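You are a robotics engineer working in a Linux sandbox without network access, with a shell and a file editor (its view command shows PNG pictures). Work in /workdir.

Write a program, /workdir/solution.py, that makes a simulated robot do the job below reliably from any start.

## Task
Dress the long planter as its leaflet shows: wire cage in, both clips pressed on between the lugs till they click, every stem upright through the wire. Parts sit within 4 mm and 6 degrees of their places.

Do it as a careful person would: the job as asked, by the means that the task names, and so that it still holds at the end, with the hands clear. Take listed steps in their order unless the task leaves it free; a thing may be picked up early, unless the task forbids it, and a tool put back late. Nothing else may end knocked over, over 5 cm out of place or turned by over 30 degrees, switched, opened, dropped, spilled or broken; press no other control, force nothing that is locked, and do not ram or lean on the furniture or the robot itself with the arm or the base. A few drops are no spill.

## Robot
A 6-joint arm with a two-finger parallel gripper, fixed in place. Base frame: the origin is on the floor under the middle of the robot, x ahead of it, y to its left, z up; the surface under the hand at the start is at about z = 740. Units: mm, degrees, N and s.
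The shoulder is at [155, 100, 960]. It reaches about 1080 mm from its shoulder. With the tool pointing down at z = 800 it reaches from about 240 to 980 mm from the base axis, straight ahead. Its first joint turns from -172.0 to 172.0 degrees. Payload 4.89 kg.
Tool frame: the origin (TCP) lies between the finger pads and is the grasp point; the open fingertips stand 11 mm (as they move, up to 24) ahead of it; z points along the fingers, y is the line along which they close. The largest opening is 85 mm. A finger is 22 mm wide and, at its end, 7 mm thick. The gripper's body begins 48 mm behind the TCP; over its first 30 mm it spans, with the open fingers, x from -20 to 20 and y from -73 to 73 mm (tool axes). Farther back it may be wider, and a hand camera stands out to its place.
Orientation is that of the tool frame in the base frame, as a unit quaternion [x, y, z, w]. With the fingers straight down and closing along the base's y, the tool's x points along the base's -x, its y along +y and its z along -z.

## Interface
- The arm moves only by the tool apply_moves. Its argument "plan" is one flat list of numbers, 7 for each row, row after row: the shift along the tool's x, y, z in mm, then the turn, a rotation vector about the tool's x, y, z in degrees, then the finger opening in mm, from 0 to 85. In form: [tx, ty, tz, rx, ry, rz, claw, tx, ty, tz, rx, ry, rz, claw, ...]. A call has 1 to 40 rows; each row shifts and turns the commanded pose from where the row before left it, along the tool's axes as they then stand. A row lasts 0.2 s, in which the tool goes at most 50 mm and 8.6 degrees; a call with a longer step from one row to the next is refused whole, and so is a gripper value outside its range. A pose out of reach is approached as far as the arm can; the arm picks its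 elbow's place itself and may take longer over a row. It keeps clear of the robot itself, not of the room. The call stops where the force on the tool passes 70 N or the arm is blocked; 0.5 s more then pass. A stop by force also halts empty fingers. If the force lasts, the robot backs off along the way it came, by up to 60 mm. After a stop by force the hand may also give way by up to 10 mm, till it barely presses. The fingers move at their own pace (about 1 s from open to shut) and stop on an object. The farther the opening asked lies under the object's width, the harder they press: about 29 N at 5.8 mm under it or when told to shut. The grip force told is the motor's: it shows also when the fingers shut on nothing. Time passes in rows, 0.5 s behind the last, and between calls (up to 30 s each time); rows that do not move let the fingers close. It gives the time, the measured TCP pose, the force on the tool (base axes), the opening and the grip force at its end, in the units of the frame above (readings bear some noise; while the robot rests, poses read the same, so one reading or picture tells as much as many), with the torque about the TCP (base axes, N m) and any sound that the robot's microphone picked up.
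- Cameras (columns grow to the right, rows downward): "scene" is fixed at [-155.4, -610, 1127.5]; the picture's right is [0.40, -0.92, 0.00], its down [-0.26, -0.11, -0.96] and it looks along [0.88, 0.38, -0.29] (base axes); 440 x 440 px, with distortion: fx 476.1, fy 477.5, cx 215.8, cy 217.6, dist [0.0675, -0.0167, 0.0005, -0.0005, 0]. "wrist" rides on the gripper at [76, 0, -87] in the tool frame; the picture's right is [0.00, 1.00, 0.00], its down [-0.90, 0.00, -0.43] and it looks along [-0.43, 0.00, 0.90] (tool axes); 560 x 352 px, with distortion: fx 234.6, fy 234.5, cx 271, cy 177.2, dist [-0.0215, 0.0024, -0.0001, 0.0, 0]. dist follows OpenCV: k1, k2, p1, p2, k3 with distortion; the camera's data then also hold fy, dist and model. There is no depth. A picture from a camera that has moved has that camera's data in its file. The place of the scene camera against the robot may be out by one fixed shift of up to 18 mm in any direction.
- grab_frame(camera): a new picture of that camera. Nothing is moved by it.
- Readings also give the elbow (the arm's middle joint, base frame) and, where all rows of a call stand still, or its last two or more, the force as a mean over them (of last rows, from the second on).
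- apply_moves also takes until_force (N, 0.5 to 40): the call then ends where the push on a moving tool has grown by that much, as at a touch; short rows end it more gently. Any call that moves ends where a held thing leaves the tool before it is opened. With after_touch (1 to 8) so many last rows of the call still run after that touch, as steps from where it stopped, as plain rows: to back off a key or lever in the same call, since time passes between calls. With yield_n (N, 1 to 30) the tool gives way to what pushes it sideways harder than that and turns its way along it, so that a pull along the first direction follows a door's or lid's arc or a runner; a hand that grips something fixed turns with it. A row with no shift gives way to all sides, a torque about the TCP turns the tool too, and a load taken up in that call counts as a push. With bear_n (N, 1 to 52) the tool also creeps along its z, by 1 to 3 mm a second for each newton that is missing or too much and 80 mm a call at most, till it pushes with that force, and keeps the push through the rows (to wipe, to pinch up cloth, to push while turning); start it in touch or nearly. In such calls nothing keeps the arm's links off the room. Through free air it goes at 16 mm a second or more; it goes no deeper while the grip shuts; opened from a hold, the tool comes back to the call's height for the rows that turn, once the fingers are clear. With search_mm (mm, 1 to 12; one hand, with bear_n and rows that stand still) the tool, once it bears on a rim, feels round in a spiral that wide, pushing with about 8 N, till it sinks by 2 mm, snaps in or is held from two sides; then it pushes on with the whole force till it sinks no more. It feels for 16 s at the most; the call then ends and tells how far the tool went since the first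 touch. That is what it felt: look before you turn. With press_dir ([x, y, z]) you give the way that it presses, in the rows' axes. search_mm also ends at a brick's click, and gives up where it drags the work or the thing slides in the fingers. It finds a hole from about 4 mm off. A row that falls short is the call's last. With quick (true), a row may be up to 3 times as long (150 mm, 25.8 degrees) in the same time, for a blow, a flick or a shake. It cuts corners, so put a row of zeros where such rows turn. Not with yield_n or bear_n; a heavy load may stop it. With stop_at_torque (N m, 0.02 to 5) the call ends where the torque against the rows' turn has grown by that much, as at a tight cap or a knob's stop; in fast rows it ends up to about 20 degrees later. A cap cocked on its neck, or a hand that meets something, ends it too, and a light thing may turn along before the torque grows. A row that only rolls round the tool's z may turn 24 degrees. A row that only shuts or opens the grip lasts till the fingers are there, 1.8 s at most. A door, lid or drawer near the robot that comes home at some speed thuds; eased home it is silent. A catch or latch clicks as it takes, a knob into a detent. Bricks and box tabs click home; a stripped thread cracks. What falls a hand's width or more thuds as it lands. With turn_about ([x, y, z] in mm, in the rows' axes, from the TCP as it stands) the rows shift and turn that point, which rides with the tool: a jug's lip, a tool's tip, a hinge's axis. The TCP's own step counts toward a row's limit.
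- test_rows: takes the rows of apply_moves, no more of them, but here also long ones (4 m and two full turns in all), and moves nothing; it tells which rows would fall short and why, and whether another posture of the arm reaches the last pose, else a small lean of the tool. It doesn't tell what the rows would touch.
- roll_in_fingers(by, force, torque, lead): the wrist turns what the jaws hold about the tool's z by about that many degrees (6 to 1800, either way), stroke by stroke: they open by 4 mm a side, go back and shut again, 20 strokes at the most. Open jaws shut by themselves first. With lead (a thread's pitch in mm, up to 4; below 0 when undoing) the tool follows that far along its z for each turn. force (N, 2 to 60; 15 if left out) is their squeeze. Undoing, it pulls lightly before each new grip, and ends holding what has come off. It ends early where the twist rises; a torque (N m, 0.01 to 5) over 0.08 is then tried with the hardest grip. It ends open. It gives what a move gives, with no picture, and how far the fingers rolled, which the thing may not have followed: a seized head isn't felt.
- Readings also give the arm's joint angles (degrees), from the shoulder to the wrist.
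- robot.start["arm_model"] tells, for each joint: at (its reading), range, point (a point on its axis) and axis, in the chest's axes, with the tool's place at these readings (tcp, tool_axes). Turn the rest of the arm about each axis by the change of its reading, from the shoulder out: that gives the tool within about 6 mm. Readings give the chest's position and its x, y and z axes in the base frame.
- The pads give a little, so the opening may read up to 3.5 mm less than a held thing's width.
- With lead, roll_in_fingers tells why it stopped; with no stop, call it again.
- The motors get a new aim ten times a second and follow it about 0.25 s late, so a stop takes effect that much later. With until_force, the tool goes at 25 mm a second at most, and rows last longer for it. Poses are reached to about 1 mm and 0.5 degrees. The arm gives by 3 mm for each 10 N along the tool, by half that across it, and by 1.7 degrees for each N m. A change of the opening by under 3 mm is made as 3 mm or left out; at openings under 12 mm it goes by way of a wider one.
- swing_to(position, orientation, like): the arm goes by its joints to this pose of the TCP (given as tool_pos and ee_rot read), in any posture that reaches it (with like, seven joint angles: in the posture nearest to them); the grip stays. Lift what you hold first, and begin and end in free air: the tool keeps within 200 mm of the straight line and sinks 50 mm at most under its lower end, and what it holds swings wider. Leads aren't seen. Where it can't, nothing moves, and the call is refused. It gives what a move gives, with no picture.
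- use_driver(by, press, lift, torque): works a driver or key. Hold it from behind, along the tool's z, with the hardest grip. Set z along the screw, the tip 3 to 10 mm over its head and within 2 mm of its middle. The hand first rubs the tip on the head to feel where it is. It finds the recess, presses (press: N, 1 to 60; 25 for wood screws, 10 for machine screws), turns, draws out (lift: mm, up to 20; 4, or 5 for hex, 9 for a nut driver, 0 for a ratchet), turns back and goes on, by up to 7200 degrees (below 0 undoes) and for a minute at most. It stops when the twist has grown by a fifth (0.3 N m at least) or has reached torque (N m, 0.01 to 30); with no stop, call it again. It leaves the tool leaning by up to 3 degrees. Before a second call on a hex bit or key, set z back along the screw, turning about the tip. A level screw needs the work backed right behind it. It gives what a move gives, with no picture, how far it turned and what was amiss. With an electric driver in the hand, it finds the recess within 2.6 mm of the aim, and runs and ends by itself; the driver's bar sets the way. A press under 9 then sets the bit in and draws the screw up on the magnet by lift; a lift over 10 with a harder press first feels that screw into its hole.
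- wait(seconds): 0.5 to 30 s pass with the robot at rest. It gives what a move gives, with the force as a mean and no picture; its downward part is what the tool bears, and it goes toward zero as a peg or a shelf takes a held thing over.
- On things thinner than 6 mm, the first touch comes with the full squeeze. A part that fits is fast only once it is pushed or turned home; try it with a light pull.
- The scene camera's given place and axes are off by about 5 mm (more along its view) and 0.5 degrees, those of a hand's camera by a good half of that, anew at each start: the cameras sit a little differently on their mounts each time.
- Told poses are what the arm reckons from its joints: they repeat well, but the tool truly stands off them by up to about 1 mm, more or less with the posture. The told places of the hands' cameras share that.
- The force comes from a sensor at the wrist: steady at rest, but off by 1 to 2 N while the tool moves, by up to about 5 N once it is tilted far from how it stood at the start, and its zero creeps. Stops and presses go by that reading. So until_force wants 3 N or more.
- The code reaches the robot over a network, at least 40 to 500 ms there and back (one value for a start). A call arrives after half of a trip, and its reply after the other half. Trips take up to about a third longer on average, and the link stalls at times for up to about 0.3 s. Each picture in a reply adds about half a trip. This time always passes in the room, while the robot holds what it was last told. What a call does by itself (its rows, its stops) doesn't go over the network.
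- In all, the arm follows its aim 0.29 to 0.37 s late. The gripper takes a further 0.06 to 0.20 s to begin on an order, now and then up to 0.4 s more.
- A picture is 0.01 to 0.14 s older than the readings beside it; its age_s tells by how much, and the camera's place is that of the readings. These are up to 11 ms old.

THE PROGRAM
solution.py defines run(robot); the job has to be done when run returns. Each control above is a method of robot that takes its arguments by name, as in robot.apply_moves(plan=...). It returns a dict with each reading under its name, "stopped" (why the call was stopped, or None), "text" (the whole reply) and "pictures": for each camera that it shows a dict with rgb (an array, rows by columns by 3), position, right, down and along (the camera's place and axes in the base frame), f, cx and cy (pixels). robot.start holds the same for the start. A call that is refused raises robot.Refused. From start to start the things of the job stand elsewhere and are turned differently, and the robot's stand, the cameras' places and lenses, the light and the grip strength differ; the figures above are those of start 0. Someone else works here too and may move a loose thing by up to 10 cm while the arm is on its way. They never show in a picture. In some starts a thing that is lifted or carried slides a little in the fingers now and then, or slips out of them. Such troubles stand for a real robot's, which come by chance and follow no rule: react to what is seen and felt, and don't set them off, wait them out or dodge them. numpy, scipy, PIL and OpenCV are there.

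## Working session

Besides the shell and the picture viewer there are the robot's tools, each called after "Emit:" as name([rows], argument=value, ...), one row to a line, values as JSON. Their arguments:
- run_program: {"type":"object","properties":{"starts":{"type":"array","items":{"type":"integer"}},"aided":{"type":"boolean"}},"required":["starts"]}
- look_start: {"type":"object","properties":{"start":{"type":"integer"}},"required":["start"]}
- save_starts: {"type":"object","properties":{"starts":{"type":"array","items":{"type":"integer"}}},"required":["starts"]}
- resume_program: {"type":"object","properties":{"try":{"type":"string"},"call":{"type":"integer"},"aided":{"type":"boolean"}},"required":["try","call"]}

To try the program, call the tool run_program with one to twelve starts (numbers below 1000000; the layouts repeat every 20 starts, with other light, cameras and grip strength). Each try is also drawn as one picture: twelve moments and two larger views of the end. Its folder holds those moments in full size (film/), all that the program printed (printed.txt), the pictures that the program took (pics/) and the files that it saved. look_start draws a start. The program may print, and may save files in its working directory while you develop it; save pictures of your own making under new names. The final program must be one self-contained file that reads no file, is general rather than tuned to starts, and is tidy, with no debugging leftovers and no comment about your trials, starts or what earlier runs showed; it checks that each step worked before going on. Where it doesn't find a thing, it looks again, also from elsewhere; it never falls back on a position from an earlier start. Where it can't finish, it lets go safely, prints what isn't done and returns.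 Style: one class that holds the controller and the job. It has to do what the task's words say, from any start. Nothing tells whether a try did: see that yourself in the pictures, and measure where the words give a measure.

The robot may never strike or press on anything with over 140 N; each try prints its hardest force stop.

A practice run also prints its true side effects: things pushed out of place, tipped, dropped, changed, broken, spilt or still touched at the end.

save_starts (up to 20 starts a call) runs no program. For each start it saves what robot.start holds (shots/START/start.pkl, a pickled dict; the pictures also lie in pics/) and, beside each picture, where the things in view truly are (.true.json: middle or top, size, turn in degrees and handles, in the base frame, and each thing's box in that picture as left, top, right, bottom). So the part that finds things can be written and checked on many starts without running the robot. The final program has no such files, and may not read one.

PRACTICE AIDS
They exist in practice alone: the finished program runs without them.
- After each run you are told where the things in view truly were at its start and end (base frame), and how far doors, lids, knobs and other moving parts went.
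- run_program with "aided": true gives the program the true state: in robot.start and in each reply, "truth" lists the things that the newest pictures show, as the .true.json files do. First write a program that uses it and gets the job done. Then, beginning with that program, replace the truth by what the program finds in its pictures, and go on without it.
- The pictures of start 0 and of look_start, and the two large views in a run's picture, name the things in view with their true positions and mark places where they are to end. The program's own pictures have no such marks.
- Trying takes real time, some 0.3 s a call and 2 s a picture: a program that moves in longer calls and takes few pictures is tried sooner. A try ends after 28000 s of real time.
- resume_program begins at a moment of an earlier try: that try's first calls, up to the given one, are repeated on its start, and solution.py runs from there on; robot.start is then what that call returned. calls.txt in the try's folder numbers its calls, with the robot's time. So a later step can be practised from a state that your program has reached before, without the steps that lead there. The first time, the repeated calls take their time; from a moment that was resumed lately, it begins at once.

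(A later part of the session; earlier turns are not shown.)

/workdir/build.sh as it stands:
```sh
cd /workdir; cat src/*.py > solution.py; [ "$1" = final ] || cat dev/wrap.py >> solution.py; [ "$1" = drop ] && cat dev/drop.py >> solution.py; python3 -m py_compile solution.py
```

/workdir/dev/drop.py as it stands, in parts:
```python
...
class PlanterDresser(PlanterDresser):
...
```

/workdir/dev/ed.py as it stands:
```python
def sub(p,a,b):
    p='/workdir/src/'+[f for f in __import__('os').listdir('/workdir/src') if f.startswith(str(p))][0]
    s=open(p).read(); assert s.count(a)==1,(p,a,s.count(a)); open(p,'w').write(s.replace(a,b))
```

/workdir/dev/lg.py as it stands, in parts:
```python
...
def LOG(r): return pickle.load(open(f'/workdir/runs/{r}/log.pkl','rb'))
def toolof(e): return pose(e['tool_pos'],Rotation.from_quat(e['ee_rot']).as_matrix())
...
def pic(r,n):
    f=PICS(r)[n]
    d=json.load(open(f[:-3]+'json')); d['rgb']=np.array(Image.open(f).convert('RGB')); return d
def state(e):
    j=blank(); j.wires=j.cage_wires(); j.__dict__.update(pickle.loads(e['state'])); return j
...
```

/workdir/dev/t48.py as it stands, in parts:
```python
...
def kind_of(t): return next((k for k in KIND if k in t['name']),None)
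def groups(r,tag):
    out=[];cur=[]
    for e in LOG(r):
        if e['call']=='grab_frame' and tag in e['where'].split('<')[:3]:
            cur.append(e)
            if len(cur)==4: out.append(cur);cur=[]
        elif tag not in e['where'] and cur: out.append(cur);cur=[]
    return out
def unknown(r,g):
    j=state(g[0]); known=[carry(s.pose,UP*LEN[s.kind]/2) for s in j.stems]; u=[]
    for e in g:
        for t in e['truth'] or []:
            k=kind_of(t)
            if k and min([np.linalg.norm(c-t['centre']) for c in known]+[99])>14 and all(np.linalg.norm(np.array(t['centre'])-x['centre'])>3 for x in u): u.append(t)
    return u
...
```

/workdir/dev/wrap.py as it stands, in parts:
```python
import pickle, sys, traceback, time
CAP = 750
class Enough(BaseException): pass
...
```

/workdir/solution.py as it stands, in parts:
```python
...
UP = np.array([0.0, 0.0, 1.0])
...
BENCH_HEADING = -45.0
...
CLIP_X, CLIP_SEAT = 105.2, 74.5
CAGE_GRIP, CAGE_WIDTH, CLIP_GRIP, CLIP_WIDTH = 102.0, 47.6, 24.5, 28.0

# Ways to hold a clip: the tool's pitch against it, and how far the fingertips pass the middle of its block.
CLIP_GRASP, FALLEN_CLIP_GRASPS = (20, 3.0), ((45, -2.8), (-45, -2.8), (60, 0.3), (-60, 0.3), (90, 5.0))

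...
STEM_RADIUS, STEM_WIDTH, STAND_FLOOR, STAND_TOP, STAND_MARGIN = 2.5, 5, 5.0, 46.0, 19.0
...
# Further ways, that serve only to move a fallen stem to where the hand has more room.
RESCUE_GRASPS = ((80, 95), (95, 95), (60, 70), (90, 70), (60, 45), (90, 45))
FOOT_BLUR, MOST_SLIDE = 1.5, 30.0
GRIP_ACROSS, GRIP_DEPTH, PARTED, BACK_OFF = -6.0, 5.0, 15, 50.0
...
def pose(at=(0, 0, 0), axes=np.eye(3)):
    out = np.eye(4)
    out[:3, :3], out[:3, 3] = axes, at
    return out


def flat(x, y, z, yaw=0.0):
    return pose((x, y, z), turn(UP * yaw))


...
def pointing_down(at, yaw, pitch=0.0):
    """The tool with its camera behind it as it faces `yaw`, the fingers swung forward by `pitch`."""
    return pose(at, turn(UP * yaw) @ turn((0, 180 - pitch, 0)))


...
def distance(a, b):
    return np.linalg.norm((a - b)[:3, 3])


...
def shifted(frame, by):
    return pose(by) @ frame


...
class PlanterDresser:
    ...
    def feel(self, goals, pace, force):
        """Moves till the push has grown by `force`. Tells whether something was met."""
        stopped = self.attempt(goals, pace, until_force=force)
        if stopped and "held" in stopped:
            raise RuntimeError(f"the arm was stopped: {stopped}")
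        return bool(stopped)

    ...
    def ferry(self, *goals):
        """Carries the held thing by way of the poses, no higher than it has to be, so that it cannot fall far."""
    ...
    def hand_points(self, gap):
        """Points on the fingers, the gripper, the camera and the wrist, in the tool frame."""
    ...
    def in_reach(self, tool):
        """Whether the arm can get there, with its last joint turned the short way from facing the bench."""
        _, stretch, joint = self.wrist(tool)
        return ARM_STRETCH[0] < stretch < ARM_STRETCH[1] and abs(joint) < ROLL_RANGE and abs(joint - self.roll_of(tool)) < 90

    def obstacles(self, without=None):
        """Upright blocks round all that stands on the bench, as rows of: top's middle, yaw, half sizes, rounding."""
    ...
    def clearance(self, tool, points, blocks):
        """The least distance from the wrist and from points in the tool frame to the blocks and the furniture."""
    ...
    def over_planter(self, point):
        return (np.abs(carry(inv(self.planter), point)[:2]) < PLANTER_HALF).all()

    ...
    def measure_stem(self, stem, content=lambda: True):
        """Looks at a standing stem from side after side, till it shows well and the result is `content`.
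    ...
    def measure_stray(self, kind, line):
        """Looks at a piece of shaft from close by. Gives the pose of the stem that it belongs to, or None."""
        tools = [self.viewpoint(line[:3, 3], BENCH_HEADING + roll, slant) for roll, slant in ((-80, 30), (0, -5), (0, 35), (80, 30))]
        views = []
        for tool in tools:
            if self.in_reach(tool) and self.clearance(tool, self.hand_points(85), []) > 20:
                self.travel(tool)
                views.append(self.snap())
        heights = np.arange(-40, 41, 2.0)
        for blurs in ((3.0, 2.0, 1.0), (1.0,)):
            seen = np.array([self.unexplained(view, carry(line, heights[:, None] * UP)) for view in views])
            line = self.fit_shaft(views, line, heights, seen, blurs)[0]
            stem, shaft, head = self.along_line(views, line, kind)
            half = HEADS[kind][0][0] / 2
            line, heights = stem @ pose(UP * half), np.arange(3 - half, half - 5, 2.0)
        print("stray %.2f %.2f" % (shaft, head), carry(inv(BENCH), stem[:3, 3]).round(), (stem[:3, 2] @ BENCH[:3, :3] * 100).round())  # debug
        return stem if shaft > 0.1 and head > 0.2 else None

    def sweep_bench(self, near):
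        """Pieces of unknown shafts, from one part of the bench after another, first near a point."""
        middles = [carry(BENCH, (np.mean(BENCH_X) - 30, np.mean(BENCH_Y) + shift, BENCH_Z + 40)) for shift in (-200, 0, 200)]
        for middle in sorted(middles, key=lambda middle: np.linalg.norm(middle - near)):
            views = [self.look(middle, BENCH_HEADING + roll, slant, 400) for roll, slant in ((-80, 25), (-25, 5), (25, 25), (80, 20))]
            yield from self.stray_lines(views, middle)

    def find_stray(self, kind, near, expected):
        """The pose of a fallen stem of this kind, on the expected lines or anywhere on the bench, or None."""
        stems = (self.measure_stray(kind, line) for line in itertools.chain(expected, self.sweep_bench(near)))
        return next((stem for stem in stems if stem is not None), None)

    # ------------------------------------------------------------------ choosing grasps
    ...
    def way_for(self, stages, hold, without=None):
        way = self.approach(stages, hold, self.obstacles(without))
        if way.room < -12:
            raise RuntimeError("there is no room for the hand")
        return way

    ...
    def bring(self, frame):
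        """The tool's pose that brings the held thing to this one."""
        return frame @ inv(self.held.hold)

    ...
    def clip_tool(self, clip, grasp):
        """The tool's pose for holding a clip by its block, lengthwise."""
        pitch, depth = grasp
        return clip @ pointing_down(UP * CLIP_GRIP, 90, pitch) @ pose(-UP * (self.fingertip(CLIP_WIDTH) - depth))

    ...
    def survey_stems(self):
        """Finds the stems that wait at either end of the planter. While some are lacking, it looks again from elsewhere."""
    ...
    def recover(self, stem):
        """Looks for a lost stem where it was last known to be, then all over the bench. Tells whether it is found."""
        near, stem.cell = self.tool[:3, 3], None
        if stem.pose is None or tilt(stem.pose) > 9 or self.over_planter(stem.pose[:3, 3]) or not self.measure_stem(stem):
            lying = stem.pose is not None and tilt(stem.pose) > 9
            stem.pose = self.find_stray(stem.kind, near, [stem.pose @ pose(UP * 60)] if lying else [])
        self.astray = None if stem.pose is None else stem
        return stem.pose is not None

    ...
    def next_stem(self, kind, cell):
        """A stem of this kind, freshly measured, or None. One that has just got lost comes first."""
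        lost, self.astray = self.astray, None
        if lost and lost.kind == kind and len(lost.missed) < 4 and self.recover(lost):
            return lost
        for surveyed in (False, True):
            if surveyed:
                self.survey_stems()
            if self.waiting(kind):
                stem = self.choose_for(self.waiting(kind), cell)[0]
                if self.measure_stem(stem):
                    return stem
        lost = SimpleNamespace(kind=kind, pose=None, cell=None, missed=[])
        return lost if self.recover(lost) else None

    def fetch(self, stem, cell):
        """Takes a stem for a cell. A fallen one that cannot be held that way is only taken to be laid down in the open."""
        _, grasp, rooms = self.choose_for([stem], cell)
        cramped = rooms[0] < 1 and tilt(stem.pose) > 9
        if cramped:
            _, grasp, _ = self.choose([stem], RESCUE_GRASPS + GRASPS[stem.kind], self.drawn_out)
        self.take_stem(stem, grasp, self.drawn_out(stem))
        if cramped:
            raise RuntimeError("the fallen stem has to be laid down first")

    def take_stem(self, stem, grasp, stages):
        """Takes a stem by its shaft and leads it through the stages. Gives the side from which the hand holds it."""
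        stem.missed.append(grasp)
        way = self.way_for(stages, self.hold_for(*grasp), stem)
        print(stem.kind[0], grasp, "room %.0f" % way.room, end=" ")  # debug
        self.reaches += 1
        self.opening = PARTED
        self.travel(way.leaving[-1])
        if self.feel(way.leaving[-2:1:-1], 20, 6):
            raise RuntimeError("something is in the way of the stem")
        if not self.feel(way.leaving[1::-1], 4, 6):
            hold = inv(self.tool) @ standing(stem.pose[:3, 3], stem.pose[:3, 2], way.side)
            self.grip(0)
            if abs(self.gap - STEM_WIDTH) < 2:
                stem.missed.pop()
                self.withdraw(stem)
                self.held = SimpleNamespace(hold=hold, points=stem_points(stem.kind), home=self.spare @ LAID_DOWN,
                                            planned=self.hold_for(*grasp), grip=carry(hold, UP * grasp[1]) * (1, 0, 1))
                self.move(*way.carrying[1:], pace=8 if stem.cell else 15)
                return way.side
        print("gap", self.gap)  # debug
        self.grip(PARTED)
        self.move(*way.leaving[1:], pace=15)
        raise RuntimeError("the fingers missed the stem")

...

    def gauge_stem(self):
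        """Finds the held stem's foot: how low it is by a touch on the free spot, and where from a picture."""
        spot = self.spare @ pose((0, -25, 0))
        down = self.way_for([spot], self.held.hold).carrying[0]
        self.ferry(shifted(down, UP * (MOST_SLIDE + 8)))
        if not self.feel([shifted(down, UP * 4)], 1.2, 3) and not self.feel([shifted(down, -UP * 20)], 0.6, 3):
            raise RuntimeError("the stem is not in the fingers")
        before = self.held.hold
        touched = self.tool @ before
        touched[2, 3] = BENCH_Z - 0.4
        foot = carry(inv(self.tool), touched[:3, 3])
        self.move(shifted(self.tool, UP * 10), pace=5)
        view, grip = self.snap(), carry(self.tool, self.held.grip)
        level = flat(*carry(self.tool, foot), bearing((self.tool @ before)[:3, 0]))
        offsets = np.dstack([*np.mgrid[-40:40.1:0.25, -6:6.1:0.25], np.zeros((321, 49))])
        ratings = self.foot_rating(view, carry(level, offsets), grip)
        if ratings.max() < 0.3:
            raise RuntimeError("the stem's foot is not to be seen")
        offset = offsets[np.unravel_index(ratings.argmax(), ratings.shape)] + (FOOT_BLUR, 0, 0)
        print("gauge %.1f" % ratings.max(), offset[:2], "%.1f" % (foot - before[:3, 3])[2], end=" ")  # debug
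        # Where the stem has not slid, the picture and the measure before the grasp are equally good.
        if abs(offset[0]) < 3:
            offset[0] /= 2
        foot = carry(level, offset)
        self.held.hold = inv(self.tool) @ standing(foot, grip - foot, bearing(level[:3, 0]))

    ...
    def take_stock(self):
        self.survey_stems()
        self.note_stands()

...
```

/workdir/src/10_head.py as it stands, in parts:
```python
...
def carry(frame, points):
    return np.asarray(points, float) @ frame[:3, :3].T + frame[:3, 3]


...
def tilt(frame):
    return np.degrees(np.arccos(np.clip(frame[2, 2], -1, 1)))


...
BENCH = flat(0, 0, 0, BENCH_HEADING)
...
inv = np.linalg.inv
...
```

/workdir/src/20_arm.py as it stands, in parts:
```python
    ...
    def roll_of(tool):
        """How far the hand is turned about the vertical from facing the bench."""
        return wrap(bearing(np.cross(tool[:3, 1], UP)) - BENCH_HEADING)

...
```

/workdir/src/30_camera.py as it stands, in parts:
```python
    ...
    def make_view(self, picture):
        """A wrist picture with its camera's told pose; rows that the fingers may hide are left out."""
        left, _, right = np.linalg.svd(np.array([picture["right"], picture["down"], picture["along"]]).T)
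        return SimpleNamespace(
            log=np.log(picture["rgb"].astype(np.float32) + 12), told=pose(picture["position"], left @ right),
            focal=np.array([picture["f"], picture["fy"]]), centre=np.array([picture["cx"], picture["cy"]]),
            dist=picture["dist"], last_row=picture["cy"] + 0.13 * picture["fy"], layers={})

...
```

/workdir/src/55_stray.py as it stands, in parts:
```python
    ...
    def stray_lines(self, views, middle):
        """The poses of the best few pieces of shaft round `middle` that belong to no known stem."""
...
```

```bash
cd /workdir; cat > dev/t49.py <<'E'
# cache of sweep groups: rank of the true line
exec(open('/workdir/dev/t48.py').read().split("if __name__")[0])
import io,contextlib
from multiprocessing import Pool
def one(a):
    r,i=a; g=groups(r,'sweep_bench')[i]; j=state(g[0]); u=[t for t in unknown(r,g) if t['centre'][2]>730]
    views=[j.make_view(pic(r,e['n'])) for e in g]
    L=LOG(r); v=np.mean([carry(inv(BENCH),L[e['n']-2]['tool_pos'])[1] for e in g]); v=min((19,219,419),key=lambda x:abs(x-v))
    middle=carry(BENCH,(605,v,780)); u=[t for t in u if abs(carry(inv(BENCH),t['centre'])[1]-v)<150]
    if not u: return None
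    b=io.StringIO()
    with contextlib.redirect_stdout(b): lines=j.stray_lines(views,middle)
    import re; sc=re.findall(r'line ([0-9.]+)',b.getvalue())
    s='%s %d: '%(r[-2:],g[0]['n'])
    for t in u:
        d=[np.hypot(*carry(inv(l),t['centre'])[:2]) for l in lines]
        k=int(np.argmin(d)) if d else -1
        s+='%s %s t%d -> %s; '%(kind_of(t),carry(inv(BENCH),t['centre']).round().astype(int),t['tilt'],'#%d'%k if d and d[k]<12 else 'MISS')
    return s+' '.join(sc[:4])
if __name__=='__main__':
    jobs=[(r,i) for r in sys.argv[1:] for i in range(len(groups(r,'sweep_bench')))]
    with Pool(2) as p:
        for s in p.imap(one,jobs):
            if s: print(s)
E
time python3 dev/t49.py $(ls runs | grep '^025' | grep -v 49)
```

```text
40 205: sprig [602 185 752] t85 -> #2; 0.16 0.11 0.11 0.06
40 475: white [616  94 828] t85 -> #0; 0.29 0.12 0.11 0.11
40 527: white [426 202 744] t79 -> #0; 0.31 0.13 0.09 0.08
40 647: white [510  71 750] t84 -> #0; 0.17 0.16 0.08 0.06
41 172: orange [414 180 742] t77 -> #0; 0.40 0.13 0.08 0.06
41 293: sprig [790 431 751] t86 -> #0; 0.07 0.06 0.06
41 509: sprig [790 431 751] t86 -> #1; 0.09 0.07 0.06 0.05
41 562: white [596  97 750] t84 -> #0; 0.43 0.14 0.12 0.11
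41 596: white [508 221 749] t85 -> #0; 0.41 0.13 0.09 0.08
41 686: white [475 267 750] t83 -> #0; 0.44 0.15 0.15 0.11
43 441: sprig [624  54 751] t86 -> #0; 0.12 0.08 0.07 0.06
43 565: sprig [624  54 751] t86 -> #0; 0.12 0.10 0.08 0.07
44 161: orange [703 304 848] t99 -> #0; 0.18 0.13 0.12 0.08
44 367: white [607  22 800] t134 -> #0; 0.19 0.12 0.07 0.06
44 535: white [607  22 800] t134 -> MISS; 0.15 0.11 0.08 0.07
44 631: white [608  21 799] t132 -> MISS; 0.12 0.12 0.08 0.07
46 188: orange [623  21 795] t84 -> #0; 0.29 0.18 0.16 0.15
46 285: sprig [597 156 821] t81 -> #0; 0.14 0.09 0.09 0.09
46 364: sprig [634  43 797] t86 -> MISS; 0.10 0.05 0.05 0.05
46 477: sprig [634  43 797] t86 -> MISS; 0.10 0.07 0.06
47 136: dahlia [480 104 752] t82 -> #0; 0.17 0.06 0.06 0.06
47 201: dahlia [494 110 754] t83 -> #0; 0.21 0.13 0.12 0.10
47 446: sprig [636 197 830] t90 -> #0; 0.12 0.07
47 590: sprig [686 322 845] t6 -> MISS; white [499 227 750] t83 -> #0; 0.21 0.10 0.06 0.06
47 687: sprig [686 322 845] t6 -> MISS; white [508 155 750] t84 -> #0; 0.21 0.09 0.09 0.07
47 744: sprig [686 322 845] t6 -> MISS; white [580 181 792] t46 -> #0; 0.21 0.10 0.09 0.08
48 190: dahlia [560 122 796] t57 -> #0; 0.22 0.07 0.06
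50 133: dahlia [490  91 752] t82 -> #0; 0.28 0.10 0.09 0.07
50 175: dahlia [669 243 839] t21 -> #0; 0.37 0.12 0.09 0.08
51 224: sprig [778 290 801] t123 -> MISS; 0.06 0.05 0.05
51 254: sprig [778 290 801] t123 -> MISS; 0.07
51 368: sprig [778 290 801] t123 -> MISS; 0.07 0.06 0.06 0.06
51 432: sprig [778 290 801] t123 -> #2; 0.06 0.06 0.06 0.06
51 462: sprig [778 290 801] t123 -> MISS; 0.05
51 544: sprig [778 290 801] t123 -> #2; 0.08 0.06 0.05
51 574: sprig [778 290 801] t123 -> MISS; 0.06
51 642: sprig [778 290 801] t123 -> MISS; white [585 207 812] t176 -> #0; 0.33 0.07 0.07 0.06
51 737: sprig [778 290 801] t123 -> MISS; white [585 207 812] t176 -> #0; 0.32 0.15 0.09 0.06
real	1m13.695s
user	2m20.045s
sys	0m2.779s
```

```bash
cd /workdir; for s in 40 44 46 47; do grep -h 'gap' runs/025_start$s/out.txt | sed 's/.*\([dosrw] ([0-9., ]*) room\)/\1/' | tr '\n' ';'; echo; done; cat > dev/t50.py <<'E'
exec(open('/workdir/dev/t48.py').read().split("if __name__")[0])
for r in sys.argv[1:]:
    L=LOG(r)
    for i,e in enumerate(L):
        if e['where'].startswith('grip<take_stem') and e['finger_gap']>10:
            for x in L[i-2:i]:
                T=toolof(x); print(r[-2:],x['n'],x['where'][:14],carry(inv(BENCH),T[:3,3]).round(),'r%d s%d g%.1f'%(PlanterDresser.roll_of(T),180-tilt(T),x['finger_gap']),np.round(x['force']),(x['stopped'] or '')[8:20],end=' | ')
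            print()
E
python3 dev/t50.py 025_start40 025_start44 025_start46 025_start47 | cut -c1-220 | awk 'NR<=4 || NR>7'
```

```text
s (80, 95) room -0 gap 15.8;s (95, 95) room -1 gap 15.5;s (90, 70) room -2 gap 15.5;s (80, 95) room -0 gap 14.8;s (95, 95) room -1 gap 14.8;s (90, 70) room -2 gap 14.8;
o (65, 138) room 1 gap 16.0;o (95, 95) room 7 gap 16.0;w (60, 45) room -1 gap 16.0;w (95, 95) room -2 gap 16.0;w (95, 95) room -2 gap 15.7;w (90, 45) room -3 gap 14.8;w (80, 95) room -5 gap 14.8;w (95, 95) room -7 gap 14.8;w (65, 114) room -5 gap 14.8;w (45, 103) room 10 gap 0.0;
o (95, 95) room -6 gap 15.5;s (45, 124) room 18 gap 0.0;s (80, 95) room -9 gap 14.9;s (95, 95) room -10 gap 14.9;s (80, 95) room -8 gap 14.9;
d (45, 130) room 10 gap 14.7;w (65, 114) room 8 gap 14.7;
40 237 attempt<attemp [582. 194. 793.] r-98 s29 g15.8 [-0. -0. -2.]  | 40 238 attempt<attemp [595. 194. 771.] r-99 s29 g15.8 [-2.  0. -1.] in row 8: th | 
40 250 attempt<attemp [591. 205. 794.] r-100 s23 g15.8 [-0. -1.  0.]  | 40 251 attempt<attemp [594. 203. 786.] r-100 s23 g15.5 [-2.  1. -1.] in row 5: th | 
40 263 attempt<attemp [598. 225. 794.] r-100 s19 g15.8 [-0. -0. -0.]  | 40 264 attempt<attemp [599. 225. 788.] r-100 s19 g15.5 [-1.  1. -2.] in row 4: th | 
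40 354 attempt<attemp [583. 193. 794.] r-99 s29 g14.8 [-1. -0. -2.]  | 40 355 attempt<attemp [596. 194. 770.] r-99 s29 g14.8 [-0. -1. -2.] in row 8: th | 
44 188 attempt<attemp [724. 280. 881.] r-104 s36 g16.0 [ 1. -0. -2.]  | 44 189 attempt<attemp [714. 288. 864.] r-104 s36 g16.0 [ 0. -1. -4.] in row 8: th | 
44 383 attempt<attemp [604.  57. 838.] r-74 s19 g16.0 [-1.  1.  2.]  | 44 384 attempt<attemp [601.  46. 806.] r-74 s19 g16.0 [-0.  1.  2.] in row 10: t | 
44 396 attempt<attemp [593.  63. 826.] r111 s40 g16.0 [-2.  2.  4.]  | 44 397 attempt<attemp [597.  48. 808.] r111 s40 g16.0 [-3.  2.  4.] in row 8: th | 
44 419 attempt<attemp [593.  63. 826.] r112 s39 g16.0 [-3.  4.  4.]  | 44 420 attempt<attemp [597.  48. 808.] r111 s39 g15.7 [-4.  1.  4.] in row 8: th | 
44 551 attempt<attemp [582.  67. 819.] r-61 s45 g14.8 [-3.  4.  4.]  | 44 552 attempt<attemp [586.  60. 813.] r-61 s45 g14.8 [-5.  2.  6.] in row 5: th | 
44 564 attempt<attemp [579.  66. 819.] r120 s54 g14.8 [-3.  5.  5.]  | 44 565 attempt<attemp [580.  65. 818.] r121 s54 g14.8 [-3.  5.  5.] in row 2: th | 
44 577 attempt<attemp [591.  61. 825.] r114 s38 g14.8 [-3.  2.  5.]  | 44 578 attempt<attemp [596.  48. 807.] r114 s38 g14.8 [-2.  3.  4.] in row 8: th | 
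44 590 attempt<attemp [565.  85. 795.] r124 s68 g14.8 [-4.  7.  6.]  | 44 591 attempt<attemp [575.  74. 793.] r125 s68 g14.8 [-5.  7.  5.] in row 8: th | 
44 648 attempt<attemp [617. -27. 883.] r-64 s24 g14.8 [-3.  3.  4.]  | 44 649 grip<take_stem [617. -27. 883.] r-64 s24 g0.0 [-3.  2.  4.]  | 
46 204 attempt<attemp [604. -18. 818.] r-11 s63 g15.8 [-4. -2.  1.]  | 46 205 attempt<attemp [611.  -6. 812.] r-11 s63 g15.5 [-2. -1.  2.] in row 6: th | 
46 381 attempt<attemp [617. 182. 880.] r10 s52 g15.8 [-2.  1. -0.]  | 46 382 grip<take_stem [617. 182. 880.] r10 s52 g0.0 [-2.  1. -0.]  | 
46 410 attempt<attemp [718. 157. 863.] r-31 s36 g14.9 [ 0. -1.  0.]  | 46 411 attempt<attemp [709. 163. 849.] r-31 s36 g14.9 [ 0. -1.  1.] in row 7: th | 
46 423 attempt<attemp [718. 179. 864.] r-20 s28 g14.9 [ 2.  1. -0.]  | 46 424 attempt<attemp [709. 177. 847.] r-20 s28 g14.9 [2. 0. 0.] in row 8: th | 
46 436 attempt<attemp [720. 158. 863.] r-30 s36 g14.9 [ 2. -1.  2.]  | 46 437 attempt<attemp [710. 164. 847.] r-30 s36 g14.9 [ 1.  1. -1.] in row 7: th | 
47 188 attempt<attemp [505. 123. 808.] r-87 s38 g14.7 [-1.  4. -1.]  | 47 189 attempt<attemp [505. 148. 778.] r-87 s38 g14.7 [-0.  3.  0.] in row 12: t | 
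47 606 attempt<attemp [552. 211. 807.] r-11 s20 g14.7 [1. 2. 1.]  | 47 607 attempt<attemp [548. 213. 792.] r-12 s20 g14.7 [ 1.  2. -0.] in row 7: th | 
```

```bash
cd /workdir; cp -r src src_025; cat > /tmp/e.py <<'E'
exec(open('/workdir/dev/ed.py').read())
sub(10,"CAGE_GRIP, CAGE_WIDTH, CLIP_GRIP, CLIP_WIDTH = 102.0, 47.6, 24.5, 28.0","CAGE_GRIP, CAGE_WIDTH, CLIP_WIDTH = 102.0, 47.6, 28.0")
sub(10,"""# Ways to hold a clip: the tool's pitch against it, and how far the fingertips pass the middle of its block.
CLIP_GRASP, FALLEN_CLIP_GRASPS = (20, 3.0), ((45, -2.8), (-45, -2.8), (60, 0.3), (-60, 0.3), (90, 5.0))""",
"""# Ways to hold a clip: the tool's pitch against it, the height at which it aims and how far the fingertips pass that.
CLIP_GRASP = (20, 24.5, 3.0)
FALLEN_CLIP_GRASPS = ((45, 24.5, -2.8), (-45, 24.5, -2.8), (60, 28.0, 0.3), (-60, 28.0, 0.3), (90, 30.0, 4.0))""")
sub(70,"""        pitch, depth = grasp
        return clip @ pointing_down(UP * CLIP_GRIP, 90, pitch)""","""        pitch, height, depth = grasp
        return clip @ pointing_down(UP * height, 90, pitch)""")
sub(10,"RESCUE_GRASPS = ((80, 95), (95, 95), (60, 70), (90, 70), (60, 45), (90, 45))","RESCUE_GRASPS = ((80, 95), (95, 95), (60, 70), (90, 70), (60, 45), (90, 45), (130, 70), (130, 25), (90, 15))")
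sub(80,"""    def gauge_stem(self):
        \"\"\"Finds the held stem's foot: how low it is by a touch on the free spot, and where from a picture.\"\"\"
        spot = self.spare @ pose((0, -25, 0))
        down = self.way_for([spot], self.held.hold).carrying[0]
        self.ferry(shifted(down, UP * (MOST_SLIDE + 8)))
""","""    def on_free_spot(self):
        \"\"\"The tool's pose that stands the held stem on the free spot. It faces along the bench, so that a stem that falls stays on it.\"\"\"
        for roll in np.array([75, -75, 45, -45, 0]) * np.copysign(1, self.roll_of(self.tool)):
            tool = self.bring(flat(*carry(self.spare, (0, -12, 0)), BENCH_HEADING + 180 + roll))
            if self.in_reach(tool) and self.clearance(tool, self.hand_points(STEM_WIDTH), self.obstacles()) > 10:
                return tool
        raise RuntimeError("there is no room for the hand at the free spot")

    def gauge_stem(self):
        \"\"\"Finds the held stem's foot: how low it is by a touch on the free spot, and where from a picture.\"\"\"
        down = self.on_free_spot()
        over = shifted(down, UP * (MOST_SLIDE + 8))
        aside = BENCH[:3, 1] @ ((self.tool - down) @ self.held.hold)[:3, 3]
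        self.ferry(shifted(over, BENCH[:3, 1] * np.clip(aside, -170, 170)), over)
""")
sub(80,"""        if not self.feel(way.leaving[1::-1], 4, 6):
            hold""","""        if not self.feel(way.leaving[1::-1], 4, 6) or distance(self.tool, way.leaving[0]) < GRIP_DEPTH - 1:
            hold""")
sub(80,"""        near, stem.cell = self.tool[:3, 3], None
        if stem.pose is None or tilt(stem.pose) > 9 or self.over_planter(stem.pose[:3, 3]) or not self.measure_stem(stem):
            lying = stem.pose is not None and tilt(stem.pose) > 9
            stem.pose""","""        near, stem.cell = self.tool[:3, 3], None
        lying = stem.pose is not None and tilt(stem.pose) > 9
        close_by = stem.pose is not None and np.hypot(*(stem.pose[:3, 3] - near)[:2]) < 90
        if lying or not close_by or self.over_planter(stem.pose[:3, 3]) or not self.measure_stem(stem):
            stem.pose""")
sub(80,"cramped = rooms[0] < 1 and","cramped = rooms[0] < 2 and")
sub(80,"""            if surveyed:
                self.survey_stems()
""","""            if surveyed:
                self.take_stock()
""")
sub(55,'''"""Looks at a piece of shaft from close by. Gives the pose of the stem that it belongs to, or None."""''','''"""Looks at a piece of shaft from close by. Gives how well it shows as a stem of this kind, and that stem's pose."""''')
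sub(55,"        return stem if shaft > 0.1 and head > 0.2 else None\n","        return shaft * head * (1.8 if kind == \"sprig\" else 1.0), stem\n")
sub(55,"""        stems = (self.measure_stray(kind, line) for line in itertools.chain(expected, self.sweep_bench(near)))
        return next((stem for stem in stems if stem is not None), None)
""","""        best, best_score = None, 0.06
        for line in itertools.chain(expected, self.sweep_bench(near)):
            score, stem = self.measure_stray(kind, line)
            if score > best_score:
                best, best_score = stem, score
            if score > 0.135:
                break
        return best
""")
E
python3 /tmp/e.py; sed -i 's/^CAP = 750/CAP = 820/' dev/wrap.py; sh build.sh; grep -n CLIP_GRIP solution.py
cat > dev/t51.py <<'E'
# offline: free spot choice and ferry path for logged gauges
exec(open('/workdir/dev/lg.py').read())
for r in sys.argv[1:]:
    L=LOG(r); o=[]
    for i,e in enumerate(L):
        if 'gauge_stem' in e['where'] and 'gauge_stem' not in L[i-1]['where']:
            j=state(e); j.tool=j.aim=toolof(L[i-1]); 
            if not hasattr(j.held,'planned'): j.held.planned=j.held.hold
            rec=[]
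            class Stop(Exception): pass
            def move(*g,pace=0): rec.extend(g); raise Stop
            j.move=move
            try: j.gauge_stem()
            except Stop: pass
            feet=np.array([carry(inv(BENCH),(g@j.held.hold)[:3,3]) for g in rec])
            o.append('r%d>%d n%d z%d hi%d%s'%(j.roll_of(j.tool),j.roll_of(rec[-1]),len(rec),feet[:,2].max(),(feet[:,2]>850).sum(),'' if all(map(j.in_reach,rec)) else ' OUT'))
    print(r,'; '.join(o))
E
python3 dev/t51.py 025_start40 025_start44 025_start48 025_start50
```

```text
Traceback (most recent call last):
  File "/workdir/dev/t51.py", line 7, in <module>
    j=state(e); j.tool=j.aim=toolof(L[i-1]);
                             ~~~~~~^^^^^^^^
  File "<string>", line 6, in toolof
  File "scipy/spatial/transform/_rotation.pyx", line 1012, in scipy.spatial.transform._rotation.Rotation.from_quat
  File "scipy/spatial/transform/_rotation.pyx", line 850, in scipy.spatial.transform._rotation.Rotation.__init__
ValueError: Expected `quat` to have shape (4,) or (N, 4), got ().
```

```bash
cd /workdir; sed -i "s/ and 'gauge_stem' not in L\[i-1\]\['where'\]:/ and 'gauge_stem' not in L[i-1]['where'] and L[i-1]['tool_pos']:/" dev/t51.py; python3 dev/t51.py 025_start40 025_start44 025_start48 025_start50
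```

```text
025_start40 r-2>-74 n20 z938 hi9; r-9>-74 n19 z940 hi8; r-7>-74 n20 z938 hi6; r-20>-74 n19 z941 hi8; r-1>-75 n20 z939 hi7; r-93>-74 n17 z831 hi0; r-94>-74 n19 z948 hi10; r-115>-74 n16 z998 hi7; r-89>-75 n17 z832 hi0; r0>75 n14 z822 hi0; r-117>-74 n15 z998 hi7; r-95>-74 n17 z938 hi7; r-103>-75 n21 z949 hi11; r-139>-75 n19 z942 hi8; r47>74 n22 z832 hi0; r0>75 n20 z847 hi0; r0>74 n20 z847 hi0; r0>74 n20 z847 hi0
025_start44 r-6>-75 n20 z939 hi7; r-15>-74 n18 z938 hi6; r-89>-74 n17 z832 hi0; r-19>-74 n19 z941 hi7; r-29>-75 n20 z932 hi7; r-51>-75 n21 z935 hi8; r-104>-74 n21 z949 hi10; r-118>-75 n19 z937 hi7; r-93>-74 n18 z940 hi7; r-59>-75 n20 z932 hi7; r-159>-75 n22 z929 hi9; r0>74 n20 z842 hi0; r1>74 n20 z842 hi0; r-1>-75 n20 z847 hi0
025_start48 r-11>-74 n19 z941 hi8; r88>74 n17 z831 hi0; r-87>-75 n17 z833 hi0; r0>74 n17 z832 hi0; r-13>-75 n19 z941 hi8; r-19>-74 n19 z941 hi6; r-62>-74 n12 z881 hi5; r-19>-75 n19 z942 hi7; r-50>-74 n21 z935 hi7; r118>75 n20 z949 hi10; r-103>-75 n17 z938 hi7; r-108>-74 n21 z950 hi9; r-139>-75 n19 z941 hi7; r1>74 n20 z847 hi0; r1>75 n20 z847 hi0
025_start50 r0>74 n20 z938 hi9; r2>74 n21 z852 hi1; r13>74 n12 z880 hi5; r-7>-74 n19 z940 hi8; r0>74 n20 z938 hi6; r-19>-74 n19 z941 hi7; r5>75 n20 z933 hi7; r-108>-74 n21 z949 hi11; r-84>-74 n18 z941 hi8; r-48>-75 n19 z941 hi7; r-143>-75 n20 z938 hi9; r-91>-75 n15 z943 hi5; r1>74 n20 z847 hi0; r1>74 n20 z847 hi0; r0>74 n20 z847 hi0
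```

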